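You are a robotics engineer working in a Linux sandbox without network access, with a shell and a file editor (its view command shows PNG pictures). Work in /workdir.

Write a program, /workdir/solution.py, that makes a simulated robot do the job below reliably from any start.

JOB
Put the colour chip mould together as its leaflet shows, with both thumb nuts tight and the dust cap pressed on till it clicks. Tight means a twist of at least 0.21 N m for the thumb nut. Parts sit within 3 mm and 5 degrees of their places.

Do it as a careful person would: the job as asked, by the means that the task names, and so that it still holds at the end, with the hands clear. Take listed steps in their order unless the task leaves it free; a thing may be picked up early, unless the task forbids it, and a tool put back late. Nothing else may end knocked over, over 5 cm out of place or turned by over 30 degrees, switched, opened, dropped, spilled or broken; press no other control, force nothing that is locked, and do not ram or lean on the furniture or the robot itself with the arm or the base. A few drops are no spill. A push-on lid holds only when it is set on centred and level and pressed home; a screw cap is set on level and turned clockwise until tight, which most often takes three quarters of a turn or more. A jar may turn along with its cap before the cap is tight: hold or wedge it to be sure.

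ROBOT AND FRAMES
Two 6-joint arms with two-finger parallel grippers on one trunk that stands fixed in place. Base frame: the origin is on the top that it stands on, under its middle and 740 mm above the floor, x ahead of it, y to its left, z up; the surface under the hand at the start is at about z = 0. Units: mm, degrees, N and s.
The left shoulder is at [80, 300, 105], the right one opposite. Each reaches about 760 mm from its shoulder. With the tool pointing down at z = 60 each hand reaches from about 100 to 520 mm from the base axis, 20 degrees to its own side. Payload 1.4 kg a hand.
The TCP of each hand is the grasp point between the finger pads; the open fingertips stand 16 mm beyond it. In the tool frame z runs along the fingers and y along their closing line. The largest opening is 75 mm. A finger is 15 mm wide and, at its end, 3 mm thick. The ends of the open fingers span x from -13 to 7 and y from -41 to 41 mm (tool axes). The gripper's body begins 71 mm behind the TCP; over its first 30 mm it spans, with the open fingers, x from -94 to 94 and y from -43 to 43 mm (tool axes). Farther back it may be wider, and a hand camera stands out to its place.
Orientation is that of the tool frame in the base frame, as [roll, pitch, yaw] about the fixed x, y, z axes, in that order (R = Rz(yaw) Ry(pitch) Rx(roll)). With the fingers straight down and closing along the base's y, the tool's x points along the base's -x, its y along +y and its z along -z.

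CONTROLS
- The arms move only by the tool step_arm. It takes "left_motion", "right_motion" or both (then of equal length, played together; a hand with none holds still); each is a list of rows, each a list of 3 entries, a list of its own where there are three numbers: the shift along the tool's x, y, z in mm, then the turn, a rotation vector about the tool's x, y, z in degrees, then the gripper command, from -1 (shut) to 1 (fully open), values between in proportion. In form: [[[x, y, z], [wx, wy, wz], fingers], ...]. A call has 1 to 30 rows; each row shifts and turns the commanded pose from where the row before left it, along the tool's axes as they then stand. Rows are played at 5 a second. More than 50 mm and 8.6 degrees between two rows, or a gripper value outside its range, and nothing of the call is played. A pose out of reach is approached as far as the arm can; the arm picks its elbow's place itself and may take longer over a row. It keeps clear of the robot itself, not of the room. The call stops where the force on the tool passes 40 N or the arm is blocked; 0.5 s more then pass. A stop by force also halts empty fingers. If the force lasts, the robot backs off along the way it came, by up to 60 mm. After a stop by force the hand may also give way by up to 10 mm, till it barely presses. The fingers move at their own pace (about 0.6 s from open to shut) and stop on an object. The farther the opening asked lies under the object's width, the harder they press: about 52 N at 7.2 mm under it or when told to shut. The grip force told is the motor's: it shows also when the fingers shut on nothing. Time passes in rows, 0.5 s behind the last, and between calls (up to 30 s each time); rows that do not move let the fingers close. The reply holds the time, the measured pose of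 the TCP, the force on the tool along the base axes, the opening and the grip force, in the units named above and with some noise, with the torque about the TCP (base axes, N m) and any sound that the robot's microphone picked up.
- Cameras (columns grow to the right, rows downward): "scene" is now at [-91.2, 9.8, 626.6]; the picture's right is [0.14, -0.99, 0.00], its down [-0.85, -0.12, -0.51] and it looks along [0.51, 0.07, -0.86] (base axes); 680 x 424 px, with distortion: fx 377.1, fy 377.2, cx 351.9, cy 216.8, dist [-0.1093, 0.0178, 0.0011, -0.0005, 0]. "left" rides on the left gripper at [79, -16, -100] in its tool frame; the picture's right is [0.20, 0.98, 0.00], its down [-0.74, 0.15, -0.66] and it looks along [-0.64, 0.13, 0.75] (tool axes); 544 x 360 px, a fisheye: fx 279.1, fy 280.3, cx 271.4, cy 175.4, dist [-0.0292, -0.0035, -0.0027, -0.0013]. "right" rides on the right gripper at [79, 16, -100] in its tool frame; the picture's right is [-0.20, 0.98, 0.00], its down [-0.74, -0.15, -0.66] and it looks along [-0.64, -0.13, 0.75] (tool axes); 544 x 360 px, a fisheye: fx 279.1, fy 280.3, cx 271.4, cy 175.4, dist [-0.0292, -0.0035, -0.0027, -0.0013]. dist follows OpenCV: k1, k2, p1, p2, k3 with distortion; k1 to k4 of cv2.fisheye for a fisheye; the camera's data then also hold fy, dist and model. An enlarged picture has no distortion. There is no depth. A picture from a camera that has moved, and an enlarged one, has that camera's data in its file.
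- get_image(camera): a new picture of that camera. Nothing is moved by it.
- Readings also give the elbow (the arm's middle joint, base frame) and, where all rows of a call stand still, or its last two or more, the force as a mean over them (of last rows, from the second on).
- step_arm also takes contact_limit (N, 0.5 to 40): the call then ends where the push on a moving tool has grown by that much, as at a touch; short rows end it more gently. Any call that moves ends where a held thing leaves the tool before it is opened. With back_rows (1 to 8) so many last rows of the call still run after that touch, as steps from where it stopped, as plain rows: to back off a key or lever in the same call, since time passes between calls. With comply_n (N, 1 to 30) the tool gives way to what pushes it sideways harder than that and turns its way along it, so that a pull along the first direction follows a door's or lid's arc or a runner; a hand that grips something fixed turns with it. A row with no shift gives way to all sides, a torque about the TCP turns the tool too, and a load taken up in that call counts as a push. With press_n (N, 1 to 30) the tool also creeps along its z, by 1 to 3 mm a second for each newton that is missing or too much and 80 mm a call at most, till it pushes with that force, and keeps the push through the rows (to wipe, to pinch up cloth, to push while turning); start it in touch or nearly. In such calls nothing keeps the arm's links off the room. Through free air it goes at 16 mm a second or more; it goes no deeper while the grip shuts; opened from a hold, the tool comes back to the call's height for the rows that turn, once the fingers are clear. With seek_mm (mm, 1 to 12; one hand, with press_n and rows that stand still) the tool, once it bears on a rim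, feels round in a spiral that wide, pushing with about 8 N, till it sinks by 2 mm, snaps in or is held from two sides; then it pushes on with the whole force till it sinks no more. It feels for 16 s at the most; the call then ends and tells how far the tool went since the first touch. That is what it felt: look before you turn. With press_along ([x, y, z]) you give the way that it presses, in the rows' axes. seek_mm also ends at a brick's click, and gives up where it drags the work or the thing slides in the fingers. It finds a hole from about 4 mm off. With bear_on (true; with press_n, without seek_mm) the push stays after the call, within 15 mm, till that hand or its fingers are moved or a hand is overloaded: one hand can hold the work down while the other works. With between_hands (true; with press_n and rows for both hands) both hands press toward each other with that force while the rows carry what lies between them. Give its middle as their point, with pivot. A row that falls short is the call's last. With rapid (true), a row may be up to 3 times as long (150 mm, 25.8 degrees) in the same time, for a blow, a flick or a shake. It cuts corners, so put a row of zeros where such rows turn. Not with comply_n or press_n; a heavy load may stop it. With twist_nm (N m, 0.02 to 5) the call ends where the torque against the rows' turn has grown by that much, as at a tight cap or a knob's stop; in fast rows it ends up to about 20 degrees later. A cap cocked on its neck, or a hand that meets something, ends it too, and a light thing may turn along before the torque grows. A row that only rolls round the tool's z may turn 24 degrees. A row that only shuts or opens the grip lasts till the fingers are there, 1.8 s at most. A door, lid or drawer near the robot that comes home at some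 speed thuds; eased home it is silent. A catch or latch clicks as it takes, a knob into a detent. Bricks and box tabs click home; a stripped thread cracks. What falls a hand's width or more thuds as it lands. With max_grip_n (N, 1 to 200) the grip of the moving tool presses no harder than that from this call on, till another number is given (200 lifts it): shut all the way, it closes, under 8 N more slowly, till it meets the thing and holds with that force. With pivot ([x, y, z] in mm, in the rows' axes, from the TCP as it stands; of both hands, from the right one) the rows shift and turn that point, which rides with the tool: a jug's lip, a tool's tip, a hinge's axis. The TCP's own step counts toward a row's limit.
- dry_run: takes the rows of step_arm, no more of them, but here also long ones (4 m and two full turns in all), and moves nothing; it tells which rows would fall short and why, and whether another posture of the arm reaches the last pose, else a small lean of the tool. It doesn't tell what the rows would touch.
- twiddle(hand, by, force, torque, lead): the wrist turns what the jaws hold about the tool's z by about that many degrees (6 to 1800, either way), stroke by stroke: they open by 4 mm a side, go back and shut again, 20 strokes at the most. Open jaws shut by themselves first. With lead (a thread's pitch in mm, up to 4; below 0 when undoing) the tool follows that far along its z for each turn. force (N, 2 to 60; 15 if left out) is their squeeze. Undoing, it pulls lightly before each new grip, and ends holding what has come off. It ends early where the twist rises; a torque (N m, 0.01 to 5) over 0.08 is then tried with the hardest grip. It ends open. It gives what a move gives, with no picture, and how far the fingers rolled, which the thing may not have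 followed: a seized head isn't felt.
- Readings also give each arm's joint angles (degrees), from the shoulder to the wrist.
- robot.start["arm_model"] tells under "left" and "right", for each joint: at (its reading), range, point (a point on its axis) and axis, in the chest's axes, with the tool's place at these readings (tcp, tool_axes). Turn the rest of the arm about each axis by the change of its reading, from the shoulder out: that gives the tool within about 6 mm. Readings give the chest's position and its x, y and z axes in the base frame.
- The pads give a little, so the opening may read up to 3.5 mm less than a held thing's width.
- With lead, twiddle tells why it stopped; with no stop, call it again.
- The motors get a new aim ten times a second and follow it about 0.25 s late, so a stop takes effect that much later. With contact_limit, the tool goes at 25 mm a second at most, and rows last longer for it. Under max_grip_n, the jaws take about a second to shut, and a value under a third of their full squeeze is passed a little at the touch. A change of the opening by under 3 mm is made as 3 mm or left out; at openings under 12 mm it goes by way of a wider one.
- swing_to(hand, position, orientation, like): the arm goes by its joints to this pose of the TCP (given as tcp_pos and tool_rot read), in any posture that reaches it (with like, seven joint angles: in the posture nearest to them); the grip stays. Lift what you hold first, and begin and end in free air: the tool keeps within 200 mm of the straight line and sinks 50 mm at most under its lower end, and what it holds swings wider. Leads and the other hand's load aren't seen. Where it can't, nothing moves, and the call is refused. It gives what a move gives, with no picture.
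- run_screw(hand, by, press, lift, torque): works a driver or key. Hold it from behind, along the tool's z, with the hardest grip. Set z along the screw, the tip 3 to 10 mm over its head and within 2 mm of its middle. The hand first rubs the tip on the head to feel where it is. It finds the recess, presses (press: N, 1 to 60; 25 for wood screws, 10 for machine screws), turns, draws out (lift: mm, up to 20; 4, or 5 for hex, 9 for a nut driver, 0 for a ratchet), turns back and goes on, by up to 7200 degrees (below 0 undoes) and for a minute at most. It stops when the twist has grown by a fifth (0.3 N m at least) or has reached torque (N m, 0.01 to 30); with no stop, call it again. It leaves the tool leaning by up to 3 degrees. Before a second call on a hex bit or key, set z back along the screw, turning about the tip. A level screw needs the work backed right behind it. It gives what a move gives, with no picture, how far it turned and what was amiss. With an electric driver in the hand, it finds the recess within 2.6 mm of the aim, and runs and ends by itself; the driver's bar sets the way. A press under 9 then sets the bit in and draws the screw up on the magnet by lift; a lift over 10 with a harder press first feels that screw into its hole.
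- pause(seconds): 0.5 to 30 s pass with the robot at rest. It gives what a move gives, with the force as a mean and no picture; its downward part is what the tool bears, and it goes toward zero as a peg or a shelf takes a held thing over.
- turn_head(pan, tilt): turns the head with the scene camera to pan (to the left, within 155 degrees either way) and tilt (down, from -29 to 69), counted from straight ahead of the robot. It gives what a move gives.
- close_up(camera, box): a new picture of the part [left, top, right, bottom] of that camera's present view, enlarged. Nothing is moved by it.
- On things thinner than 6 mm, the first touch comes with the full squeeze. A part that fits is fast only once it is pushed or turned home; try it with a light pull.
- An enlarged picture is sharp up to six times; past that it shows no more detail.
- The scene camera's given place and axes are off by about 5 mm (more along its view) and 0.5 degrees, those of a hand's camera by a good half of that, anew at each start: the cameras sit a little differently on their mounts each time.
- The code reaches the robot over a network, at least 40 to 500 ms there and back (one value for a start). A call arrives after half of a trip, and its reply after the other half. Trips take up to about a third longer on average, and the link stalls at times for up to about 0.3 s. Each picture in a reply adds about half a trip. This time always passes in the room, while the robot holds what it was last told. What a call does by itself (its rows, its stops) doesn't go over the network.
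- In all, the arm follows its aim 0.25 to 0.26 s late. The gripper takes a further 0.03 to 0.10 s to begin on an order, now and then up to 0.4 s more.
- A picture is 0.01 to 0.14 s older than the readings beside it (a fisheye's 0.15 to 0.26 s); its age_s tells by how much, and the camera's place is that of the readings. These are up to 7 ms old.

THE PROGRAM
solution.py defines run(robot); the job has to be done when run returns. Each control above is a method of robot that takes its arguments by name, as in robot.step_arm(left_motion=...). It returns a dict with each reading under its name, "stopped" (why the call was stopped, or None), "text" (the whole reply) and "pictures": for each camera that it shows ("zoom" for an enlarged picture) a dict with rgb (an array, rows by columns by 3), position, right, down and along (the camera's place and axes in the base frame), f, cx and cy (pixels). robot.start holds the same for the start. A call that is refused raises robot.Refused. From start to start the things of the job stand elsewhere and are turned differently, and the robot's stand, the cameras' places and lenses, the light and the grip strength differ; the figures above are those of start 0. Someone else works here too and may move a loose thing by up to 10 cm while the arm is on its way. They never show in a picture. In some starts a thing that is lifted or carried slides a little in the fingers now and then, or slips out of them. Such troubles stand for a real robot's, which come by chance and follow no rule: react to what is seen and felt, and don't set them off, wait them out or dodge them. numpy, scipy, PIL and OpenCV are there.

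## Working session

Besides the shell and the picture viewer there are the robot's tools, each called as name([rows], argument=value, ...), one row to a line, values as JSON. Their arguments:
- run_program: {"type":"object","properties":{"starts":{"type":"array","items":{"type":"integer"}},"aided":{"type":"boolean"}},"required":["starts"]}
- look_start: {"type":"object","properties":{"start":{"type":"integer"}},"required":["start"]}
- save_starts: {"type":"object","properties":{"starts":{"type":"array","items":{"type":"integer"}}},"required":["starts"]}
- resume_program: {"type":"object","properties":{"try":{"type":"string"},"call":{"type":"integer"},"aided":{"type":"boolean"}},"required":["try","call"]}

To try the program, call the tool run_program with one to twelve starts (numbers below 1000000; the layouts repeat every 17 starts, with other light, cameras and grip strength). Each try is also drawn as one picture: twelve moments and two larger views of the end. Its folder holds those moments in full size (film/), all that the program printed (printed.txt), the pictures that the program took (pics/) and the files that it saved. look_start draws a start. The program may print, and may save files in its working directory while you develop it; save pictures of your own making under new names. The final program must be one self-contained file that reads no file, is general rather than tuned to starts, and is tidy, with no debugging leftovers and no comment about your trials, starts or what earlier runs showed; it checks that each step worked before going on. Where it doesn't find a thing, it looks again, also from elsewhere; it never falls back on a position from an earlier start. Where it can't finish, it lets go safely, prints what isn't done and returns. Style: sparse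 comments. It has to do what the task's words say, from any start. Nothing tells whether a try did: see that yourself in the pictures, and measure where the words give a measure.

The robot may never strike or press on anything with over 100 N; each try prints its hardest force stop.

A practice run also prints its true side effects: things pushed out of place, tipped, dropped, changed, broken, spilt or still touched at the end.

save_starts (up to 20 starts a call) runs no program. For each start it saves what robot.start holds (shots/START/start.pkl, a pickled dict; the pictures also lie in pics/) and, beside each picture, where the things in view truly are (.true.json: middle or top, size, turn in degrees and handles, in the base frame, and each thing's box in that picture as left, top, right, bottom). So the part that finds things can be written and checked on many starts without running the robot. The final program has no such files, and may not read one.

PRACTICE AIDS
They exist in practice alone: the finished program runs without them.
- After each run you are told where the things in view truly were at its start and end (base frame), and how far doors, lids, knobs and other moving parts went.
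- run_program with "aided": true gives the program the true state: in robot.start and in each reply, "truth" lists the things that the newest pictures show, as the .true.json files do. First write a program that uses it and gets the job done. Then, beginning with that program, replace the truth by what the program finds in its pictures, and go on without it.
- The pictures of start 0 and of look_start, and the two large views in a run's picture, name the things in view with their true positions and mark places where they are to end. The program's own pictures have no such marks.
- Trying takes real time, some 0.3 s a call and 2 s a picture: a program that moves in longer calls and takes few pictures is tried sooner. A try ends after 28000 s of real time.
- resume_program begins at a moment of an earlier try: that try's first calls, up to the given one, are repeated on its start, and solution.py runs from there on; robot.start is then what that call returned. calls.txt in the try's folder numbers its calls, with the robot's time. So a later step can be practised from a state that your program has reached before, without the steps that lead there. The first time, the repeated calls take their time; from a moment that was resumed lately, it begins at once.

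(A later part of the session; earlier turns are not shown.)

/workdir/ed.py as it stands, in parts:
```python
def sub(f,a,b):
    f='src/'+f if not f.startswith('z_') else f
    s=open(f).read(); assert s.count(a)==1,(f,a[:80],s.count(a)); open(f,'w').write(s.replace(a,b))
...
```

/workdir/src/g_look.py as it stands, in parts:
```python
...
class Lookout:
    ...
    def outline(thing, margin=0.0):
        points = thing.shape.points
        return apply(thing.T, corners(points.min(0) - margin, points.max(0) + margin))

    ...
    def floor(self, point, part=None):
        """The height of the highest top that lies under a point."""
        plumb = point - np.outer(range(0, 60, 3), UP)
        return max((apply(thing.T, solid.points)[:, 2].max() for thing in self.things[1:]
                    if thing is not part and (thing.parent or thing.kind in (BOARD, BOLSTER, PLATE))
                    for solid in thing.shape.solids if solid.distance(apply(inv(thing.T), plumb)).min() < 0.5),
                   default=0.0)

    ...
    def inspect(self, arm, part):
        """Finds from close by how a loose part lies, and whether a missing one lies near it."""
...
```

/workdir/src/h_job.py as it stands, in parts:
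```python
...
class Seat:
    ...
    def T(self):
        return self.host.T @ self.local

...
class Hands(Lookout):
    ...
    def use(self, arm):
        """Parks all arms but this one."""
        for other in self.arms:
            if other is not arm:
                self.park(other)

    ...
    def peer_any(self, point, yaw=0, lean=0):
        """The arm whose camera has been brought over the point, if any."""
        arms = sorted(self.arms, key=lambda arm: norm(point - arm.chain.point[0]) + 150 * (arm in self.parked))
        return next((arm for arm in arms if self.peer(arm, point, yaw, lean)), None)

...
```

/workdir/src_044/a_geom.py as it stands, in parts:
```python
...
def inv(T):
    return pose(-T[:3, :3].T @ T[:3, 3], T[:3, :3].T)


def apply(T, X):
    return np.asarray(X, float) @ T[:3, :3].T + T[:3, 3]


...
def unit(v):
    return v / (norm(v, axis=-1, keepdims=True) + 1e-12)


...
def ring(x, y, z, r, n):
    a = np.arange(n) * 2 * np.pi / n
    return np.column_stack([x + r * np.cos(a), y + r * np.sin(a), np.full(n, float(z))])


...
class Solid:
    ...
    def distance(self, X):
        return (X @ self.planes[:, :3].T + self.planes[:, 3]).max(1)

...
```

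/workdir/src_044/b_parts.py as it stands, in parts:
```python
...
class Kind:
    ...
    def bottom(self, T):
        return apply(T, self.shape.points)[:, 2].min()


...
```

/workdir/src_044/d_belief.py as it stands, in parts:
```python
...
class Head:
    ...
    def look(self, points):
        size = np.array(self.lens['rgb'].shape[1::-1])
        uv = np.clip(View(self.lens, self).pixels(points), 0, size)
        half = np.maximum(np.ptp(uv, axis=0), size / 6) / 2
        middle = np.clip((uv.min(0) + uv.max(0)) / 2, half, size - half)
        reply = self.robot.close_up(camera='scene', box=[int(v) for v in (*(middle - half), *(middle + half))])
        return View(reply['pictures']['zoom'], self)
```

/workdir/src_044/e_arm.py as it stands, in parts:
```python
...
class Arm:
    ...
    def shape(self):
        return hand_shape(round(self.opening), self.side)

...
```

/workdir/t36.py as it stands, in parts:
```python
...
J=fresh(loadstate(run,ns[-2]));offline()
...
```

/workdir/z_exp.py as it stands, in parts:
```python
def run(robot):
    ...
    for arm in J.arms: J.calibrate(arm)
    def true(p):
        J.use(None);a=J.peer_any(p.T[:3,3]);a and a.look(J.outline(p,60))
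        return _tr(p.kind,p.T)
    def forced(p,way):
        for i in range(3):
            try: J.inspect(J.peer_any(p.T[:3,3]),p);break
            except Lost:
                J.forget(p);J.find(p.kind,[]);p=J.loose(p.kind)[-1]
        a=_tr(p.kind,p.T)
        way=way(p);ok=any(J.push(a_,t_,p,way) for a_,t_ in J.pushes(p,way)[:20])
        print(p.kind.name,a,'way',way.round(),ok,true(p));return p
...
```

```bash
cd /workdir; cat src/f_plan.py; cat z_debug.py; diff <(cat src_044/*.py) <(cat src/*.py)
```

```text
# ---------------------------------------------------------------- planning

class Move:
    """One pick and place: the tool stands at part.T @ take, then at goal @ leave."""

    def __init__(self, arm, take, width, opening, goal, leave, seat, cost):
        self.arm, self.take, self.width, self.opening = arm, take, width, opening
        self.goal, self.leave, self.seat, self.cost = goal, leave, seat, cost


class Planner:
    """Finds the cheapest chain of grips that brings a part to a seat, by way of free spots if need be."""
    HOVER = 45.0
    REGRIP = 14.0

    def __init__(self, arms, room):
        self.arms, self.room = arms, room
        self.spurned = []   # arms and tool poses that have led to trouble
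        self.refusals = 0

    def clearance(self, shape, T, limit, apart=(), table=True):
        limit = min(limit, apply(T, shape.points)[:, 2].min()) if table else limit
        for thing in self.room():
            if thing not in apart:
                limit = gap(shape, T, thing.shape, thing.T, limit)
        return limit

    def own_cost(self, arm, tool):
        """What the hand's nearness to its upper arm and to the stand costs at this pose and above it."""
        hand, free = hand_shape(50, arm.side), 40
        for T in (tool, drawn_back(tool, self.HOVER)):
            shoulder, elbow = arm.chain.frames(arm.joints(T))[1][1:3]
            for shape, place in ((UPPER_ARM, pose(shoulder, swing(UP, elbow - shoulder))), (STAND.shape, np.eye(4))):
                free = gap(hand, T, shape, arm.footing(arm.belief.x) @ place, free)
        return (40 - free) ** 2 / 150 if free > -42 else np.inf

    def allowed(self, arm, tool, *more):
        """Whether the robot would take the hand to this pose and on to more; near itself it is asked."""
        cost = max(self.own_cost(arm, T) for T in (tool, *more))
        legs = self.legs(arm, drawn_back(tool, self.HOVER), 12, 25)
        around = [pose(p) @ tool for p in ring(0, 0, -2, 4, 4)]
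        return cost == 0 or np.isfinite(cost) and arm.can(legs, *around, *more)

    @staticmethod
    def alike(tools, T, within):
        """Which of the poses lie within so many mm and degrees of T."""
        cosine = ((tools[..., :3, :3] * T[:3, :3]).sum((-2, -1)) - 1) / 2
        return (cosine > np.cos(np.radians(within))) & (norm(tools[..., :3, 3] - T[:3, 3], axis=-1) < within)

    def rough_costs(self, arm, tools, floor):
        """What reach, lean and nearness to the floor cost at these tool poses."""
        q = arm.joints(tools)
        slack = np.minimum(arm.chain.slack(q), arm.chain.slack(arm.joints(raised(tools, self.HOVER))) + 2)
        over = tools[:, 2, 3] - floor + np.min([(tools[:, 2, :3] @ solid.points.T).min(1)
                                                for solid in hand_shape(10, arm.side).solids], 0)
        wrist = (tools[:, :3, 3] + tools[:, :3, :3] @ arm.chain.wrist)[:, :2]
        foot = arm.chain.point[0, :2]
        along = np.clip(((wrist - foot) @ -foot) / ((wrist - foot) ** 2).sum(1), 0, 1)
        clear = ((norm(foot + along[:, None] * (wrist - foot), axis=1) > 85) & (norm(wrist - foot, axis=1) > 110)
                 & (norm(wrist - foot * (1, -1), axis=1) > 170) & (slack > 3) & (over > 0.6))
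        lean = np.degrees(np.arccos(np.clip(-tools[:, 2, 2], -1, 1)))
        cost = (lean / 25) ** 2 + 25 / np.maximum(slack, 3) + 2.5 / np.maximum(over, 0.6)
        for T in (T for other, T in self.spurned if other is arm):
            cost += 8 * self.alike(tools, T, 22)
        return np.where(clear, cost + 6 * np.abs(tools[:, 2, 1]) + 0.004 * np.abs(q[:, 5]), np.inf)

    def room_cost(self, arm, tool, width, part):
        """What the things around cost at this tool pose, and the opening that fits between them."""
        best = np.inf, 0
        steady = [thing for thing in self.room() if thing.parent or thing.kind not in PARTS]
        for spare, extra in ((12, 0), (7, 1.5), (4.5, 4)):
            opening = min(75, round(width + spare))
            hand = hand_shape(opening, arm.side)
            if extra < best[0] and self.clearance(hand, tool, 1, [part]) > 0.4:
                near = 6 - self.clearance(hand, raised(tool, 5), 6, [part])
                crowded = 8 - self.clearance(hand, tool, 8, [part, *steady], False)
                best = min(best, (extra + near ** 2 / 3 + crowded ** 2 / 2, opening))
        return best[0] + self.own_cost(arm, tool), best[1]

    def plan(self, part, seats, rests):
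        """The first move toward a seat, if there is a way; seats and rests are poses."""
        kind = part.kind
        states = np.array([part.T, *seats, *rests])
        is_seat = (np.arange(len(states)) > 0) & (np.arange(len(states)) <= len(seats))
        poses, count = states[:, None] @ kind.alike, len(kind.grips)
        cost = self.cost_table(kind, poses, is_seat)
        table, openings, cleared, self.refusals = cost.min(1), {}, set(), 0
        for _ in range(4000):
            route, total = self.cheapest(table, is_seat)
            if not route or self.refusals > 80:
                break
            steps = [(s, cost[s, :, w].argmin(), w) for s, w in route]
            fresh = [step for step in steps if step not in openings]
            for s, a, w in fresh or [step for step in steps if step not in cleared][:1]:
                arm, tool = self.arms[w // count], poses[s, a] @ kind.grips[w % count]
                if fresh:
                    extra, openings[s, a, w] = self.room_cost(arm, tool, kind.widths[w % count], part)
                    cost[s, a, w] += extra
                elif self.allowed(arm, tool):
                    cleared.add((s, a, w))
                else:
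                    self.refusals += 1
                    cost[s, :, w - w % count:][:, :count] += 5 * self.alike(poses[s, :, None] @ kind.grips, tool, 10)
                    cost[s, a, w] = np.inf
                table[s] = cost[s].min(0)
            if cleared.issuperset(steps):
                (_, a, w), (s, b, _) = steps[:2]
                grip = kind.grips[w % count]
                return Move(self.arms[w // count], kind.alike[a] @ grip, kind.widths[w % count],
                            [openings[step] for step in steps[:2]], states[s], kind.alike[b] @ grip,
                            s - 1 if is_seat[s] else None, total)

    def cost_table(self, kind, poses, is_seat):
        """Rough costs by state, by turn that leaves the part alike, and by arm and grip."""
        up = np.where(is_seat[:, None, None], kind.alike[:, 2, :3], poses[..., 2, :3])
        down, level = -up @ kind.grips[:, :3, 2].T, np.abs(up @ kind.grips[:, :3, 1].T)
        least = np.cos(np.radians(np.where(is_seat, 16, 62)))[:, None, None]
        s, a, g = np.nonzero((down > least) & (level < (0.14 if kind.turned else 0.6)))
        tools = poses[s, a] @ kind.grips[g]
        floors = np.array([kind.bottom(T) - 7 * (kind is PLATE) for T in poses[:, 0]])
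        tipped = np.abs(up[:, 0]).max(1) < 0.99
        cost = np.full((*poses.shape[:2], 2 * len(kind.grips)), np.inf, np.float32)
        for i, arm in enumerate(self.arms):
            change = np.minimum(0.02 * np.abs(arm.joints(tools) - arm.q).max(1), 2) * (s == 0)
            cost[s, a, i * len(kind.grips) + g] = (self.rough_costs(arm, tools, floors[s]) + kind.flaws[g] / 2 + change
                                                   + 25 * (1 - down[s, a, g]) * is_seat[s] + 3 * tipped[s])
        return cost

    def cheapest(self, table, is_seat):
        """The cheapest route from state 0 as (state, way of gripping) pairs, and its cost."""
        to_go, rounds = np.where(is_seat, 0, np.inf), []
        for _ in range(5):
            ends = table + to_go[:, None]
            ends[0] = np.inf
            end = ends.argmin(0)
            costs = table + ends.min(0) + self.REGRIP
            way = costs.argmin(1)
            to_go = np.where(is_seat, 0, costs.min(1))
            rounds.append((way, end))
        route, state = [], 0
        while np.isfinite(to_go[0]) and not is_seat[state]:
            way, end = rounds.pop()
            route += [(state, way[state]), (end[way[state]], way[state])]
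            state = route[-1][0]
        return route, to_go[0]

    def path(self, arm, goal, least_lift=0):
        """The lowest way to the goal that keeps clear of the room and of the robot, else the nearest to that."""
        load = arm.load

        def room(T):
            free = self.clearance(arm.shape, T, 18, [load])
            if load:
                free = self.clearance(load.shape, T @ load.local, free, [load])
                free = gap(load.shape, T @ load.local, STAND.shape, np.eye(4), free)
            return free

        need, tight = min(room(arm.T), room(goal)) - 1, []
        for lift, unfold in ((0, 0), (4, 0), (8, 0), (12, 0), (17, 0), (8, 12), (23, 0), (12, 25), (30, 0), (20, 35)):
            if lift >= least_lift:
                legs = self.legs(arm, goal, lift, unfold)
                lack = max(0, need - min(room(T) for T in sum(legs, [])))
                if not lack and arm.can(legs):
                    return legs
                tight.append((lack, legs))
        tight.sort(key=lambda way: way[0])
        return next((legs for lack, legs in tight if 0 < lack < 10 and arm.can(legs)), tight[0][1])

    def legs(self, arm, goal, lift, unfold):
        """Legs of tool poses to the goal, with the shoulder tipped back and the elbow opened on the way."""
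        start, end = arm.joints(arm.T), arm.joints(goal)
        stops = [q - (0, lift, np.clip(q[2] - 100, 0, unfold), 0, 0, 0) for q in (start, end)] if lift else []
        return [self.leg(arm, a, b) for a, b in zip([start, *stops], [*stops, end])]

    @staticmethod
    def leg(arm, a, b):
        far = norm(np.diff([arm.tool(q)[:3, 3] for q in np.linspace(a, b, 5)], axis=0), axis=1).sum()
        n = int(max(far / 18, np.abs(b - a).max() / 4.5)) + 2
        return [arm.tool(a + (b - a) * (1 - np.cos(np.pi * i / n)) / 2) for i in range(1, n + 1)]


# ---- dev only: logging
import time as _time, pickle as _pickle
_N=[0];_LOG=open('log.txt','w');_T0=_time.time()
np.set_printoptions(suppress=True,linewidth=200,precision=1)
def _p(*a): print('%5.0f'%(_time.time()-_T0),*a,file=_LOG,flush=True)
def _save(view,items,label):
    im=np.clip(view.rgb,0,255).astype(np.uint8)
    for shape,T,col in items:
        rows=view.outline(shape,T)
        if len(rows):
            for u,v in view.pixels(apply(T,rows[:,:3])): im[int(round(v)),int(round(u))]=col
    im=np.ascontiguousarray(im[:,:,::-1]);_N[0]+=1
    cv2.putText(im,'%d %s'%(_N[0],label),(4,18),0,.6,(0,255,255),1);cv2.imwrite('o%03d.jpg'%_N[0],im,[1,92]);return _N[0]
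def _wrap(cls,name,after=None,before=None):
    f=getattr(cls,name)
    def g(self,*a,**k):
        if before: before(self,*a,**k)
        r=f(self,*a,**k)
        if after: after(r,self,*a,**k)
        return r
    setattr(cls,name,g)
_TR=[[]]
def _tr(kind,T):
    c=[t for t in _TR[0] if 'centre' in t and kind.name in t['name']]
    if not c: return ''
    t=min(c,key=lambda t:norm(T[:3,3]-t['centre']));return 'TRUE %s t%s y%s'%(np.array(t['centre']).astype(int),t.get('tilt'),t.get('yaw'))
def _match(fit,self,thing,view):
    T=thing.T;d=twist_to(T,fit.T);R=T[:3,:3]
    n=_save(view,[(thing.shape,T,(255,0,0)),(thing.shape,fit.T,(0,255,0))],'%s %.2f'%(thing.kind.name,fit.score))
    _p('  o%d %s score %.2f seen %.0f sur %.0f d'%(n,thing.kind.name,fit.score,fit.seen,fit.surprise),R@d[:3],R@d[3:],'at',fit.T[:3,3],_tr(thing.kind,fit.T))
_wrap(Belief,'match',_match)
_polish=polish
def polish(kind,shape,hits,view,favourite=None,fully=True):
    flips=fully
    fit=_polish(kind,shape,hits,view,favourite,flips)
    if isinstance(view.camera,Arm) and flips and (favourite is not None or fit.score>.6):
        n=_save(view,[(shape,fit.T,(0,255,0))],'polish %s %.2f'%(kind.name,fit.score))
        _p('  o%d polish %s %.2f'%(n,kind.name,fit.score),fit.T[:3,3],'axis',fit.T[:3,2]*10,_tr(kind,fit.T))
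    return fit
def _plan(m,self,part,*a):
    if m is None: return _p('plan NONE',part.kind.name,part.T[:3,3],part.T[:3,2]*10)
    T=part.T@m.take;G=m.goal@m.leave
    _p('plan',part.kind.name,m.arm.name,'cost %.1f'%m.cost,'from',T[:3,3],'z',T[:3,2]*10,'to',G[:3,3],'z',G[:3,2]*10,'seat',m.seat,m.opening)
_wrap(Planner,'plan',_plan)
_wrap(Arm,'grip',lambda r,s,o,*a:_p('  grip',s.name,o,'->',s.opening,s.reply[s.name+'_grasp_force']))
def _go(r,s,T,*a,**k): _p('  go',T[:3,3],'miss',s.T[:3,3]-T[:3,3],turn_of(s.T[:3,:3]@T[:3,:3].T),'lag',s.lag)
_wrap(Arm,'go',_go)
_wrap(Hands,'height',lambda r,s,arm,seat:_p('  height %.1f'%r,'off',apply(inv(seat.T),arm.load.T[:3,3])[:2],'F',arm.reply[arm.name+'_contact_force']))
_trace=Arm.trace
def trace(s,poses,step=25.0,still=1,**o):
    _trace(s,poses,step,still,**o)
    if step==3 and still==2: _p('  bear',s.T[:3,3],'aim',poses[-1][:3,3],'F',s.force)
Arm.trace=trace
_wrap(Hands,'stir',before=lambda s,arm,T,r,k:_p('  stir',r))
_wrap(Hands,'check_load',lambda r,s,arm,v:_p('  held',arm.load.local[:3,3],'axis',arm.load.local[:3,2]*57.3))
def _inst(r,s,view,part,seat,*a): _p('INSTALLED' if seat.part else 'NOT SEATED',part.kind.name,twist_to(seat.T,part.T),'clock',view.camera.reply['clock'],'call',_CALLS[0])
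_wrap(Hands,'confirm',_inst)
import traceback as _tb
_wrap(Job,'recover',before=lambda s,t:_p('TROUBLE',t,'call',_CALLS[0],'in',[f.name for f in _tb.extract_tb(t.__traceback__) if f.name not in('g','<lambda>','build')],*([] if isinstance(t,Failed) else ['BUG',''.join(_tb.format_exception(t))])))
_CALLS=[0]
class _Count:
    def __init__(s,r): s._r=r
    def __getattr__(s,n):
        f=getattr(s._r,n)
        if n in('start','Refused'): return f
        def g(*a,**k):
            _CALLS[0]+=1;r=f(*a,**k)
            if r.get('pictures'): _TR[0]=r.get('truth') or []
            return r
        return g
_run=run
_STATE=None
class _P(_pickle.Pickler):
    def persistent_id(s,o):
        if isinstance(o,_Count): return 'robot'
        if isinstance(o,(type,Kind)):
            return next((k for k,v in globals().items() if v is o and k[0]!='_'),None)
        if isinstance(o,Shape):
            return next((k+'.shape' for k,v in globals().items() if isinstance(v,Kind) and v.shape is o),None)
def _dump(job,tag):
    job.calls=_CALLS[0]
    for c in (job.head,*job.arms):
        c.lens=dict(c.lens);c.lens['rgb']=np.zeros(c.lens['rgb'].shape,np.uint8)
    for a in job.arms: a.reply={k:v for k,v in a.reply.items() if k not in('pictures','truth')}
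    with open('state_%d.pkl'%_CALLS[0],'wb') as f: _P(f).dump(job)
    _p('STATE',tag,_CALLS[0])
def run(robot):
    robot=_Count(robot)
    if _STATE is None: return _run(robot)
    import io,zlib,base64
    class U(_pickle.Unpickler):
        def persistent_load(s,k): return robot if k=='robot' else eval(k)
    job=U(io.BytesIO(zlib.decompress(base64.b64decode(_STATE)))).load();_CALLS[0]=job.calls
    if isinstance(job.misled,list):
        job.misled=defaultdict(list)
        for t in job.belief.things: t.sighted,t.misses=False,0
    job.__dict__.setdefault('unseen',{})
    try: _resumed(job)
    except Failed as t: print('Not done:',t)
def _resumed(job): job.build();job.withdraw()
_LAST=[None]
def _step(r,s):
    key=(r and r[0],sum(bool(x.part) for x in s.seats))
    if key!=_LAST[0] and s.base.part and not any(a.load for a in s.arms): _LAST[0]=key;_dump(s,r and r[0])
_wrap(Job,'next_step',_step)
_wrap(Nut,'look',lambda r,s:_p('  nut turned %.0f z %.2f'%(s.turned,s.part.local[2,3])))
_wrap(Nut,'tighten',lambda r,s:_p('TIGHT',s.arm.name,s.span,'turned %.0f'%s.turned,_TW[-14:]))
_TW=[]
_wrap(Arm,'note',lambda r,s,reply:_TW.append(reply[s.name+'_ft_torque'][2]))
_wrap(Job,'press',lambda r,s,cap,seat:_p('PRESS',cap.kind.name,s.clicked,twist_to(seat.T,cap.T)[:3],'tilt %.1f'%angle(cap.T[:3,2],seat.T[:3,2])))
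_wrap(Job,'review',lambda r,s:_p('REVIEW',[bool(x.part) for x in s.seats[:7]]))
_wrap(Job,'withdraw',before=lambda s:_p('END',s.next_step() and s.next_step()[0],'cpu %.0f'%_time.process_time(),'clock',s.arms[0].reply['clock'],'calls',_CALLS[0]))
_TROUBLES=[0]
def _cap(s,t):
    _TROUBLES[0]+=1
    if _TROUBLES[0]>_MAXT: _p('END too many troubles','cpu %.0f'%_time.process_time());raise SystemExit('too many troubles')
_MAXT=16
_wrap(Job,'recover',before=_cap)
def _note(r,s,reply):
    for line in reply.get('text','').split('\n'):
        if 'heard' in line: _p('  SOUND',line,reply[s.name+'_contact_force'])
    if reply.get('stopped'): _p('  STOPPED',reply['stopped'])
_wrap(Arm,'note',_note)
_wrap(Hands,'calibrate',lambda r,s,arm:_p('CAL',arm.name,s.belief.x[arm.lens_slots]))
def _truthcheck(r,s):
    th=[t for t in s.robot.get_image(camera='scene').get('truth',[]) if 'centre' in t]
    tb=[t for t in th if 'bolster' in t['name']]
    out='SURVEY missing %s'%[k.name for k in PARTS if s.missing(k)]
    if tb:
        off=s.bolster.T[:3,3]-(np.array(tb[0]['centre'])-(0,0,12));out+=' off %s'%off
        for p in s.loose(*PARTS):
            d=min([norm(p.T[:3,3]-off-t['centre']) for t in th if t['name']==p.kind.name]+[999])
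            if d>15: out+=' FALSE %s %s'%(p.kind.name,p.T[:3,3])
    _p(out)
_wrap(Job,'survey',_truthcheck)
def _scanned(r,s,kind,views,*a,**k):
    if views and isinstance(views[0].camera,Head): _p('scan',kind.name,len(views),[p.T[:3,3].round().tolist() for p in s.loose(kind)])
_wrap(Lookout,'scan',_scanned)
1500a1501,1509
>     def ways_out(self, part):
>         """Short free shifts of a part along the table, first those that end farthest from everything."""
>         low = part.kind.bottom(part.T) + 2
>         ways = np.r_[ring(0, 0, 0, 30, 12), ring(0, 0, 0, 55, 12)]
>         points = np.linspace(0.3 * ways, ways, 5).reshape(-1, 3) + (*part.T[:2, 3], low)
>         free = np.min([solid.distance(apply(inv(thing.T), points)) for thing in self.things if thing is not part
>                        for solid in thing.shape.solids if apply(thing.T, solid.points)[:, 2].max() > low], 0).reshape(5, -1)
>         return [ways[i] for i in np.argsort(-free[-1]) if free[:, i].min() > part.kind.half[0]]
> 
1634a1644,1645
>         if not move and part.sighted and part.kind.bottom(part.T) < BOARD_TOP + 4 and self.bring_out(part, seats):
>             raise Missed(part)
1635a1647,1689
> 
>     def bring_out(self, part, seats):
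>         """Pushes a part that no grip fits to a place where one does; tells whether it could."""
>         start = part.T
>         for way in self.ways_out(part):
>             if pushes := self.pushes(part, way):
>                 part.put(pose(way) @ start, 0)
>                 fits = self.plan(part, seats)
>                 part.put(start, spread(start, (4, 4, 1), 2))
>                 if fits and any(self.push(arm, tool, part, way) for arm, tool in pushes[:20]):
>                     return True
>         return False
> 
>     def pushes(self, part, way):
>         """Arms and tool poses, the best first, with the fingertips low behind a part that is to go this way."""
>         behind = (apply(part.T, part.shape.points) - part.T[:3, 3]) @ -unit(way)
>         tip = part.T[:3, 3] - (behind.max() + 12) * unit(way)
>         tip[2] = max(part.kind.bottom(part.T), self.floor(tip, part)) + 5
>         tools = np.array([pose(tip) @ spin(z=heading) @ spin(y=180 - lean) @ spin(z=roll) @ pose(-PAD)
>                           for heading, lean, roll in product(range(0, 360, 20), (10, 25, 40), range(0, 360, 30))])
>         ends, planner, options = pose(way + 7 * unit(way)) @ tools, self.planner, []
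>         for arm in self.arms:
>             costs = planner.rough_costs(arm, tools, 0) + planner.rough_costs(arm, ends, 0)
>             options += [(costs[i] + planner.room_cost(arm, tools[i], 0, None)[0] + planner.room_cost(arm, ends[i], 0, part)[0],
>                          arm, tools[i]) for i in np.flatnonzero(np.isfinite(costs))]
>         return [(arm, tool) for cost, arm, tool in sorted(options, key=lambda option: option[0]) if np.isfinite(cost)]
> 
>     def push(self, arm, tool, part, way):
>         """Pushes the part along with the shut fingers, which the robot lets nearer to itself than open ones."""
>         start, stroke, opening = part.T, pose(way + 7 * unit(way)), arm.opening
>         self.use(arm)
>         arm.grip(0)
>         if allowed := self.planner.allowed(arm, tool, stroke @ tool):
>             self.travel(arm, drawn_back(tool, Planner.HOVER))
>             self.observe(part, arm.look(self.outline(part, 10)))
>             tool = shift(*(part.T - start)[:2, 3]) @ tool
>             arm.go(drawn_back(tool, 25), 1.5)
>             arm.go(tool, 1.5, step=8)
>             arm.trace([stroke @ tool, drawn_back(pose(way) @ tool, 25)], 4)
>             part.put(pose(way) @ part.T, spread(start, (6, 6, 1), 5))
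>             self.use(None)
>         arm.grip(opening)
>         return allowed
```

```bash
cd /workdir; cat src/e_arm.py; cat t37.py; cat t36.py; cat dev.py
```

```text
# ---------------------------------------------------------------- the arms

class Chain:
    """Kinematics of one arm, from the robot's own model of it."""

    def __init__(self, model, chest):
        real = norm(model['axis'], axis=1) > 0.5
        self.at, self.range, self.point, self.axis = (np.array(model[key], float)[real]
                                                      for key in ('at', 'range', 'point', 'axis'))
        self.point, self.axis = self.point + chest, unit(self.axis)
        self.home = pose(np.add(model['tcp'], chest),
                         Rotation.from_matrix(np.transpose(model['tool_axes'])).as_matrix())
        wrist = self.point[5] + self.axis[5] * ((self.point[4] - self.point[5]) @ self.axis[5])
        self.wrist = apply(inv(self.home), wrist)
        self.links = norm(np.diff([*self.point[1:4], wrist], axis=0), axis=1)
        self.offset = norm((self.point[1] - self.point[0])[:2])
        at = self.angles(self.home)
        self.sign = np.sign(np.diag([self.angles(self.tool(self.at + d)) - at for d in np.eye(6)]))
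        self.zero = self.at - self.sign * at
        self.range[2, 0] = self.zero[2] + 22

    def frames(self, q):
        """The tool's pose, a point on each joint and each joint's axis."""
        T, points, axes = np.eye(4), [], []
        for point, axis, by in zip(self.point, self.axis, q - self.at):
            points.append(apply(T, point))
            axes.append(T[:3, :3] @ axis)
            R = turn(axis * by)
            T = T @ pose(point - R @ point, R)
        return T @ self.home, np.array(points), np.array(axes)

    def tool(self, q):
        return self.frames(q)[0]

    def angles(self, T):
        upper, fore, hand = self.links
        x, z = T[..., :3, 0], T[..., :3, 2]
        W = T[..., :3, 3] + T[..., :3, :3] @ self.wrist - (*self.point[0, :2], self.point[1, 2])
        out = unit(W * (1, 1, 0))
        pitch = np.arctan2((z * out).sum(-1), z[..., 2]) % (2 * np.pi)
        r = (W * out).sum(-1) - self.offset - hand * np.sin(pitch)
        h = W[..., 2] - hand * np.cos(pitch)
        c = (r * r + h * h - upper ** 2 - fore ** 2) / (2 * upper * fore)
        elbow = np.where(c < 1, np.arccos(np.clip(c, -1, 1)), 1 - c)
        shoulder = np.arctan2(r, h) - np.arctan2(fore * np.sin(elbow), upper + fore * np.cos(elbow))
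        ahead = out * np.cos(pitch)[..., None] - UP * np.sin(pitch)[..., None]
        return np.degrees(np.stack([
            np.arctan2(W[..., 1], W[..., 0]), shoulder, elbow, pitch - shoulder - elbow,
            np.arcsin(np.clip((z * np.cross(UP, out)).sum(-1), -1, 1)),
            np.arctan2((np.cross(ahead, x) * z).sum(-1), (ahead * x).sum(-1))], -1))

    def joints(self, T):
        return self.zero + self.sign * self.angles(T)

    def slack(self, q):
        return np.minimum(q - self.range[:, 0], self.range[:, 1] - q).min(-1)

    def burden(self, q):
        """Rough torque of the arm's own weight on each joint, N m."""
        T, points, axes = self.frames(q)
        middles = np.array([points[1:3].mean(0), points[2:4].mean(0), points[4], apply(T, (-35, 0, -110))])
        weights = np.array([13, 10, 7, 9]) * (np.arange(6)[:, None] <= (1, 2, 4, 5))
        levers = (weights[:, :, None] * (middles - points[:, None])).sum(1) / 1000
        return (np.cross(levers, -UP) * axes).sum(1)


class Arm:
    """An arm with its camera. T is where the tool truly is; read and aim are in the motors' terms."""
    PLAY = 0.15

    def __init__(self, robot, name, belief):
        self.robot, self.name, self.belief = robot, name, belief
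        self.side = 1 if name == 'left' else -1
        self.chain = Chain(robot.start['arm_model'][name], robot.start['chest position'])
        self.offsets = belief.add(np.zeros(6), 1.5)
        self.play = belief.add(np.zeros(6), self.PLAY)
        self.give = belief.add([0, 0.03, 0, 0.7, 0.6, 0.6], [0, 0.08, 0.12, 0.4, 0.4, 0.8])
        self.base = belief.add(np.zeros(6), [9, 3, 3, 0.5, 0.7, 0.1])
        self.slots = [*self.offsets, *self.play, *self.give, *self.base]
        self.mount = belief.add(np.zeros(6), [3, 3, 3, 0.35, 0.35, 0.35])
        self.lens_slots = [*self.slots, *self.mount]
        self.q = self.load = self.origin = None
        self.snapped = False
        self.note(robot.start)
        self.aim, self.lag, self.fingers = self.read, np.zeros(3), 1.0
        self.lens = robot.start['pictures'][name]
        self.seat = inv(self.read) @ camera_pose(self.lens)

    def note(self, reply):
        position, rot, self.opening = (reply[f'{self.name}_{key}'] for key in ('tcp_pos', 'tool_rot', 'opening'))
        self.reply = reply
        self.snapped |= any(word in str(reply.get('heard')) for word in ('snap', 'click'))
        self.stand(pose(position, Rotation.from_euler('xyz', rot, degrees=True).as_matrix()))

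    def stand(self, read):
        before = self.q
        self.read, self.q = read, self.chain.joints(read)
        self.torques = self.chain.burden(self.q)
        self.rest = inv(self.chain.tool(self.q)) @ self.read
        if before is not None:
            keep = np.exp(-np.abs(self.q - before) / 8)
            self.belief.fade(self.play, keep, np.diag(self.PLAY ** 2 * (1 - keep ** 2)))

    def footing(self, x):
        foot = pose(self.chain.point[0])
        return moved(foot, x[self.base]) @ inv(foot)

    def bend(self, x, torques):
        return x[self.offsets] + x[self.play] + x[self.give] * torques

    def pose(self, x):
        return self.footing(x) @ self.chain.tool(self.q + self.bend(x, self.torques)) @ self.rest

    @property
    def T(self):
        return self.pose(self.belief.x)

    @property
    def force(self):
        return np.array(self.reply[self.name + '_contact_force'])

    @property
    def shape(self):
        return hand_shape(round(self.opening), self.side)

    def bodies(self):
        """Corners of convex bodies that hold the links and the hand."""
        joints, ball = self.chain.frames(self.q)[1], corners([-42] * 3, [42] * 3)
        return ([np.r_[a + ball, b + ball] for a, b in zip(joints[1:4], joints[2:5])]
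                + [apply(self.T, solid.points) for solid in self.shape.solids])

    def eye(self, x, lens=None):
        return moved(self.pose(x) @ self.seat, x[self.mount])

    def joints(self, T):
        """About the joint readings at which the tool truly stands at T; takes arrays of poses too."""
        x = self.belief.x
        return self.chain.joints(inv(self.footing(x)) @ T) - x[self.offsets]

    def tool(self, q):
        x = self.belief.x
        return self.footing(x) @ self.chain.tool(q + x[self.offsets])

    def reading(self, T):
        """What the motors read when the tool truly stands at T."""
        x = self.belief.x
        bare = inv(self.footing(x)) @ T
        q = self.chain.joints(bare)
        rest = inv(self.chain.tool(q)) @ bare
        return self.chain.tool(q - self.bend(x, self.chain.burden(q - x[self.offsets]))) @ rest

    def can(self, legs, *poses):
        """Whether the robot finds these legs, and then these poses, in reach and clear of itself."""
        way = sum(legs, [])[::-1]
        aims = [self.aim, *map(self.reading, [*way[::len(way) // (30 - len(poses)) + 1][::-1], *poses])]
        rows = [[*twist_to(a, b).reshape(2, 3).tolist(), self.fingers] for a, b in zip(aims, aims[1:])]
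        return 'short' not in self.robot.dry_run(**{self.name + '_motion': rows})['text']

    def play_rows(self, rows, **options):
        self.note(self.robot.step_arm(**{self.name + '_motion': rows}, **options))

    def follow(self, aims, step=25.0, still=1, **options):
        """Plays rows through these aims; raises Failed if the arm is stopped."""
        rows, marks, at = [], [], self.aim
        for aim in aims:
            way, start = twist_to(at, aim), at
            n = int(max(norm(way[:3]) / step, norm(way[3:]) / 8)) + 1
            for i in range(1, n + 1):
                to = moved(start, way * i / n)
                rows.append([*twist_to(at, to).reshape(2, 3).tolist(), self.fingers])
                marks.append(at := to)
        rows += [[[0, 0, 0], [0, 0, 0], self.fingers]] * still
        marks += [at] * still
        for i in range(0, len(rows), 30):
            self.play_rows(rows[i:i + 30], **options)
            if self.reply['stopped']:
                self.aim, self.lag = self.read, np.zeros(3)
                raise Failed(f'the {self.name} arm was stopped: {self.reply["stopped"]}')
            self.aim = marks[i:i + 30][-1]

    def trace(self, poses, step=25.0, still=1, **options):
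        self.follow([pose(self.lag) @ self.reading(T) for T in poses], step, still, **options)

    def reach(self, poses, step):
        """Goes through the poses in free air and checks that the tool has come along."""
        for _ in range(2):
            self.trace(poses, step)
            off = twist_to(self.aim, self.read)
            if norm(off[:3]) < 20 and norm(off[3:]) < 4:
                return
            self.aim, self.lag, poses = self.read, np.zeros(3), poses[-1:]
            if norm(off[:3]) > 70 or norm(off[3:]) > 20:
                break
        raise Failed(f'the {self.name} arm does not get to its goal')

    def go(self, T, within=1.0, tries=4, step=15.0):
        """Goes straight to T and makes up for sag and friction."""
        for _ in range(tries):
            self.reach([T], step)
            miss = self.reading(T)[:3, 3] - self.read[:3, 3]
            if norm(miss * (1, 1, 0.4)) < within:
                break
            self.lag = self.lag + 0.7 * miss

    def grip(self, opening, squeeze=None):
        self.fingers = float(np.clip(opening / 37.5 - 1, -1, 1))
        self.play_rows([[[0, 0, 0], [0, 0, 0], self.fingers]] * 2, **({'max_grip_n': squeeze} if squeeze else {}))

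    def look(self, points):
        """An enlarged picture that holds these points, as far as the camera sees them."""
        size = np.array(self.lens['rgb'].shape[1::-1])
        uv = np.clip(to_pixels(self.lens, apply(inv(self.eye(self.belief.x)), points)), 0, size)
        half = np.clip(np.ptp(uv, axis=0).max() / 2 + 12, 46, 165)
        middle = np.clip((uv.min(0) + uv.max(0)) / 2, half, size - half)
        reply = self.robot.close_up(camera=self.name, box=[int(v) for v in (*(middle - half), *(middle + half))])
        self.stand(camera_pose(reply['pictures']['zoom']) @ inv(self.seat))
        return View(reply['pictures']['zoom'], self)
from dev import *
run='044_start241'
ns=sorted(int(re.findall(r'state_(\d+)',f)[0]) for f in glob.glob(f'runs/{run}/state_*'))
J=fresh(loadstate(run,ns[-2]));offline()
for a in J.arms: J.belief.x[a.lens_slots]=0
arm=J.arms[1]
for point in ((114,-353,8),(125,-343,8),(120,-310,8),(140,-305,8)):
  point=np.array(point,float)
  heading = np.degrees(np.arctan2(*(point - arm.chain.point[0])[1::-1]))
  print(point)
  for yaw in (0,60,-60):
    out=''
    for (slant, drop) in ((25, 0), (17, 45),(12,45)):
      for outward in (0, 10, 20, 30, 40, -15, -30,-45):
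        R = spin(z=heading) @ spin(y=-outward) @ spin(z=yaw) @ spin(y=180)
        T = pose(point - apply(R, arm.seat[:3, 3] + (230 - drop + outward) * turn([0, -slant, 0])[:, 2])) @ R
        T = raised(T, max(0, 105 - drop - apply(T, arm.shape.points)[:, 2].min()))
        under = raised(T, -drop)
        r=J.planner.rough_costs(arm, under[None], 0)[0]
        out+=' r%d'%arm.chain.slack(arm.joints(raised(under,45))) if not np.isfinite(r) else ' c' if J.planner.clearance(arm.shape, T, 30)<=20 else ' [%.0f]'%J.planner.own_cost(arm,under)
      out+=' |'
    print('  ',yaw,out)
from dev import *
import time
run='044_start241'
ns=sorted(int(re.findall(r'state_(\d+)',f)[0]) for f in glob.glob(f'runs/{run}/state_*'))
J=fresh(loadstate(run,ns[-2]));offline()
J.things=[t for t in J.things if t.kind is not CAP]
for a in J.arms: J.belief.x[a.lens_slots]=0
for spot in ((114,-353),(120,-320),(75,-30),(120,310)):
    P=J.add(CAP,shift(*spot,8),1,1)
    ways=J.ways_out(P);print(spot,[w[:2].round().tolist() for w in ways[:5]])
    if ways:
        t=time.time();oo=[J.pushes(P,w) for w in ways];o=next((o for o in oo if o),[]);print([(w[:2].round().tolist(),len(o)) for w,o in zip(ways,oo)],time.time()-t)
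        for arm,T in o[:3]: print('  ',arm.name,T[:3,2],T[:3,0],arm.joints(T).round())
    J.things.remove(P)
import os
os.environ['OMP_NUM_THREADS']=os.environ['OPENBLAS_NUM_THREADS']='1'
import glob,pickle,json,sys,os
for _f in sorted(glob.glob('/workdir/src/*.py')): exec(compile(open(_f).read(),_f,'exec'),globals())
np.set_printoptions(suppress=True,linewidth=170,precision=2)
def load(f):
    p=json.load(open(f+'.json')); p['rgb']=cv2.imread(f+'.png')[:,:,::-1].copy(); return p
def draw(view,items,k=1,gain=1.0):
    im=np.clip(view.rgb*gain,0,255).astype(np.uint8)
    if k!=1: im=cv2.resize(im,None,fx=k,fy=k,interpolation=cv2.INTER_CUBIC)
    for it in items:
        shape,T=it[:2]; col=it[2] if len(it)>2 else (0,255,0)
        rows=view.outline(shape,T)
        if len(rows):
            for u,v in (view.pixels(apply(T,rows[:,:3]))+.5)*k-.5: im[int(round(v)),int(round(u))]=col
    return im
def montage(ims,out,cols=3,labels=None,scale=1):
    h=max(i.shape[0] for i in ims);w=max(i.shape[1] for i in ims)
    W=np.zeros((h*((len(ims)+cols-1)//cols),w*min(cols,len(ims)),3),np.uint8)
    for n,i in enumerate(ims):
        i=np.ascontiguousarray(i).astype(np.uint8)
        if labels: cv2.putText(i,str(labels[n]),(4,16),0,.5/min(scale,1)**.5,(255,255,0),1)
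        W[(n//cols)*h:(n//cols)*h+i.shape[0],(n%cols)*w:(n%cols)*w+i.shape[1]]=i
    if scale!=1: W=cv2.resize(W,None,fx=scale,fy=scale,interpolation=cv2.INTER_AREA)
    cv2.imwrite(out,W[:,:,::-1])
def rpose(r,h): return pose(r[h+'_tcp_pos'],Rotation.from_euler('xyz',r[h+'_tool_rot'],degrees=True).as_matrix())
class Fixed:
    def __init__(s,T): s.T=T;s.belief=Belief();s.lens_slots=[]
    def eye(s,x,lens): return s.T
def view_of(pic,eye=None): return View(pic,Fixed(camera_pose(pic) if eye is None else eye))
class FakeRobot:
    def __init__(s,n): s.start=pickle.load(open('/workdir/shots/%d/start.pkl'%n,'rb'))
KINDS={k.name:k for k in(RUNNER,INSERT,CORE_PIN,GUIDE_PIN,PLATE,NUT,BUSH,RING,CAP)}
def survey_log(n):
    return pickle.load(open(glob.glob('/workdir/runs/00[678]_start%d/log.pkl'%n)[0],'rb'))
def truth_of(n):
    D=survey_log(n); out=[]
    for th in [D['start']['truth']]+[e['r'].get('truth',[]) for e in D['log'] if 'r' in e]:
        for t in th:
            if 'centre' in t and not any(o['name']==t['name'] and norm(np.subtract(o['centre'],t['centre']))<4 for o in out): out.append(t)
    return out
def truth_job(n):
    J=Job(FakeRobot(n)); th=truth_of(n)
    by=[t for t in th if t['name']=='top plate'][0]['centre'][1]+20
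    J.board=J.add(BOARD,shift(315,by),0,0);J.add(LEAFLET,shift(497,by,2),0,0)
    for t in th:
        if 'yaw' not in t: continue
        T=pose(t['centre'],turn([0,0,t['yaw']]))
        if t['name']=='mould bolster': J.bolster=J.add(BOLSTER,raised(T,-12),1,1)
        elif t['name'] in KINDS: J.add(KINDS[t['name']],T@spin(y=t['tilt'] if KINDS[t['name']].turned else 0),3,5)
    return J
def loadstate(run,n):
    class U(pickle.Unpickler):
        def persistent_load(s,k): return None if k=='robot' else eval(k)
    return U(open(glob.glob('/workdir/runs/%s*/state_%s.pkl'%(run,n))[-1],'rb')).load()
import re
def pic_of(run,n):
    d=sorted(glob.glob('/workdir/runs/%s*'%run))[-1];c=d+'/thumbs.pkl'
    th=lambda f:cv2.resize(cv2.imread(f),(40,40),interpolation=cv2.INTER_AREA)[3:].astype(np.int16)
    if not os.path.exists(c): pickle.dump({f[:-4]:th(f) for f in glob.glob(d+'/pics/*zoom.png')},open(c,'wb'))
    T=pickle.load(open(c,'rb'));o=th(d+'/o%03d.jpg'%n)
    return min(T,key=lambda f:np.abs(T[f]-o).mean())
def state_before(run,n):
    d=sorted(glob.glob('/workdir/runs/%s*'%run))[-1];s=None
    for l in open(d+'/log.txt'):
        if 'STATE' in l: s=l.split()[-1]
        if ' o%d '%n in l: break
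    return loadstate(run,s or min(int(re.findall(r'state_(\d+)',f)[0]) for f in glob.glob(d+'/state_*')))
def replay(run,n,J=None):
    J=J or state_before(run,n);pic=load(pic_of(run,n))
    if pic['rgb'].shape[0]!=pic['rgb'].shape[1]: return J,View(pic,J.head)
    C=camera_pose(pic)
    def fitness(arm):
        T=C@inv(arm.seat);q=arm.chain.joints(T);return norm(twist_to(arm.chain.tool(q),T))+1e3*(arm.chain.slack(q)<-5)
    arm=min(J.arms,key=fitness);arm.stand(C@inv(arm.seat));return J,View(pic,arm)
def fresh(J):
    J.things[0].shape=STAND.shape;J.planner.spurned=[];J.misled=defaultdict(list);J.attempt=None;J.use=lambda a:None
    return J
_ASK=[0]
def _can(s,legs,*poses):
    _ASK[0]+=1;return True
def offline(): Arm.can=_can
def route(J,p,seats=None):
    import time
    seats=seats or [s for s in J.seats if s.kind is p.kind and not s.part]
    t=time.time();_ASK[0]=0;m=J.plan(p,seats)
    print(p.kind.name,p.T[:3,3],p.T[:3,2],'%.1fs'%(time.time()-t),'asked',_ASK[0])
    if m:
        T=p.T@m.take;G=m.goal@m.leave
        print('   ',m.arm.name,'cost %.1f own %.1f'%(m.cost,J.planner.own_cost(m.arm,T)),T[:3,3].round(),'z',T[:3,2],'x',T[:3,0],m.arm.joints(T).round(),'->',G[:3,3].round(),G[:3,2],m.goal[:3,2],m.seat,m.opening)
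    return m
```

```bash
cd /workdir; cat ed.py; python3 - <<'E'
from ed import *
sub('src/g_look.py','''        """Short free shifts of a part along the table, first those that end farthest from everything."""
        low = part.kind.bottom(part.T) + 2
        ways = np.r_[ring(0, 0, 0, 30, 12), ring(0, 0, 0, 55, 12)]
        points = np.linspace(0.3 * ways, ways, 5).reshape(-1, 3) + (*part.T[:2, 3], low)
        free = np.min([solid.distance(apply(inv(thing.T), points)) for thing in self.things if thing is not part
                       for solid in thing.shape.solids if apply(thing.T, solid.points)[:, 2].max() > low], 0).reshape(5, -1)
        return [ways[i] for i in np.argsort(-free[-1]) if free[:, i].min() > part.kind.half[0]]''','''        """Short free shifts of a part along the top that it lies on, first those that end farthest from everything."""
        foot = np.array([*part.T[:2, 3], part.kind.bottom(part.T) + 2])
        ways = np.r_[ring(0, 0, 0, 30, 12), ring(0, 0, 0, 55, 12)]
        points = foot + np.linspace(0.3 * ways, ways, 5)
        free = np.min([solid.distance(apply(inv(thing.T), points.reshape(-1, 3))).reshape(5, -1)
                       for thing in self.things if thing is not part
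                       for solid in thing.shape.solids if apply(thing.T, solid.points)[:, 2].max() > foot[2]], 0)
        return [ways[i] for i in np.argsort(-free[-1]) if free[:, i].min() > part.kind.half[0]
                and self.floor(foot + ways[i] + part.kind.radius * unit(ways[i]), part) > foot[2] - 6]''')
sub('z_exp.py','''    def true(p):
        J.use(None);a=J.peer_any(p.T[:3,3]);a and a.look(J.outline(p,60))''','''    def anyp(q):
        for yaw in (0,60,-60):
            if a:=J.peer_any(q,yaw): return a
    def true(p):
        J.use(None);a=anyp(p.T[:3,3]);a and a.look(J.outline(p,60))''')
sub('z_exp.py','J.inspect(J.peer_any(p.T[:3,3]),p)','J.inspect(anyp(p.T[:3,3]),p)')
E
python3 t36.py; ./build.sh z_debug.py z_exp.py; grep -n "^CAP\|^STAND\|^BOARD_TOP\|^BOARD " -A4 src/b_parts.py
```

```text
def sub(f,a,b):
    f='src/'+f if not f.startswith('z_') else f
    s=open(f).read(); assert s.count(a)==1,(f,a[:80],s.count(a)); open(f,'w').write(s.replace(a,b))
def between(f,a,b,new):
    f='src/'+f if not f.startswith('z_') else f
    s=open(f).read(); assert s.count(a)==1,(f,a,s.count(a)); i=s.index(a); j=s.index(b,i+1) if b else len(s); open(f,'w').write(s[:i]+new+s[j:])
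(114, -353) [[28.0, -48.0], [26.0, -15.0], [30.0, 0.0], [15.0, -26.0], [26.0, 15.0]]
[([28.0, -48.0], 3), ([26.0, -15.0], 9), ([30.0, 0.0], 23), ([15.0, -26.0], 4), ([26.0, 15.0], 33), ([15.0, 26.0], 37), ([28.0, 48.0], 22), ([48.0, -28.0], 8), ([48.0, 27.0], 23), ([-0.0, -30.0], 7), ([-0.0, -55.0], 4), ([0.0, 30.0], 41)] 13.069077968597412
   right [-0.07  0.42 -0.91] [0.77 0.6  0.21] [-81. -16. 151.  70.  90.  59.]
   right [-0.21  0.37 -0.91] [0.87 0.5  0.  ] [-70. -19. 151.  73.  94.  81.]
   right [-0.07  0.42 -0.91] [-0.77 -0.6  -0.21] [-43. -24. 151.  74.  75. -85.]
(120, -320) [[15.0, -26.0], [28.0, -48.0], [15.0, 26.0], [26.0, -15.0], [0.0, 55.0]]
[([15.0, -26.0], 8), ([28.0, -48.0], 5), ([15.0, 26.0], 11), ([26.0, -15.0], 0), ([0.0, 55.0], 5), ([-0.0, -30.0], 16), ([-0.0, -55.0], 7), ([0.0, 30.0], 12), ([26.0, 15.0], 8), ([28.0, 48.0], 8)] 8.909334421157837
   right [-0.11 -0.63 -0.77] [-0.98  0.17  0.  ] [ 46.  -3. 147.  71. 111.  62.]
   right [-0.32 -0.56 -0.77] [-0.87  0.5   0.  ] [ 30.  -0. 145.  72. 109.  66.]
   right [-0.32 -0.27 -0.91] [-0.28 -0.89  0.37] [ 38. -10. 149.  67.  91. -32.]
(75, -30) [[28.0, -48.0], [-0.0, -55.0], [26.0, -15.0], [30.0, 0.0], [15.0, -26.0]]
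[([28.0, -48.0], 60), ([-0.0, -55.0], 105), ([26.0, -15.0], 35), ([30.0, 0.0], 40), ([15.0, -26.0], 63), ([26.0, 15.0], 72), ([48.0, -28.0], 34), ([-0.0, -30.0], 108), ([-28.0, -48.0], 106), ([55.0, 0.0], 38), ([48.0, 27.0], 68), ([15.0, 26.0], 145), ([-15.0, -26.0], 124), ([0.0, 55.0], 127), ([0.0, 30.0], 177), ([28.0, 48.0], 123)] 33.59161019325256
   left [-0.13  0.11 -0.98] [-0.93 -0.35  0.09] [ 78.  17. 110.  60.  84.  98.]
   right [-0.16  0.06 -0.98] [-0.76 -0.65  0.09] [ 78.  15. 114.  50.  80.  39.]
   left [-0.09  0.15 -0.98] [-0.87 -0.5  -0.  ] [ 80.  17. 110.  62.  87. 110.]
(120, 310) [[15.0, 26.0], [15.0, -26.0], [28.0, 48.0], [0.0, 30.0], [0.0, 55.0]]
[([15.0, 26.0], 0), ([15.0, -26.0], 20), ([28.0, 48.0], 0), ([0.0, 30.0], 10), ([0.0, 55.0], 9), ([-0.0, -55.0], 18), ([26.0, 15.0], 0), ([26.0, -15.0], 8), ([28.0, -48.0], 19), ([-0.0, -30.0], 27), ([30.0, 0.0], 2)] 9.790239810943604
   left [-0.32 -0.27 -0.91] [-0.28 -0.89  0.37] [-46.  -6. 145.  66.  92.  25.]
   left [-0.32 -0.56 -0.77] [-0.87  0.5   0.  ] [-39.   4. 141.  73.  76. -73.]
   left [-0.4  -0.14 -0.91] [-0.57 -0.74  0.37] [-33.  -5. 145.  65.  95.  19.]
3:BOARD_TOP = 8.0
4-LEAFLET_FOOT = 180.0   # from the board's middle
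5-PAD = np.array([-1.0, 0.0, 16.0])   # middle of the fingertips' end, in the tool's frame
6-
7-
--
125:STAND = Kind('stand', None, stand_shape())
126:BOARD = Kind('kit board', 'blue', board_shape())
127-LEAFLET = Kind('leaflet', None, leaflet_shape())
128-FINGERS, CLOTH = (Kind(name, None, Shape(1.0, [block((0, 0, 0), (1, 1, 1))])) for name in ('fingers', 'cloth'))
129-BOLSTER = Kind('bolster', 'steel', bolster_shape(), [spin(z=180)])
130-RUNNER = Kind('runner block', 'black', runner_shape(), [spin(z=180)], bites=(-2.5, 2, 6), axes=(0, 1, 2))
--
145:CAP = Kind('dust cap', 'red', Shape(1.0).lathe([(15, -8, 1), (15, 6.5, 1), (13.5, 8, 1)]).circle(12, -8),
146-           turned=True, heights=(0, -3), bites=(3, 6))
147-UPPER_ARM = Shape(4.0).lathe([(30, -55, 0), (62, -20, 0), (62, 264, 0)])
148-PARTS = (PLATE, INSERT, RING, CAP, RUNNER, NUT, BUSH, GUIDE_PIN, CORE_PIN)
149-Traceback (most recent call last):
  File "<stdin>", line 2, in <module>
  File "/workdir/ed.py", line 3, in sub
    s=open(f).read(); assert s.count(a)==1,(f,a[:80],s.count(a)); open(f,'w').write(s.replace(a,b))
      ~~~~^^^
FileNotFoundError: [Errno 2] No such file or directory: 'src/src/g_look.py'
```

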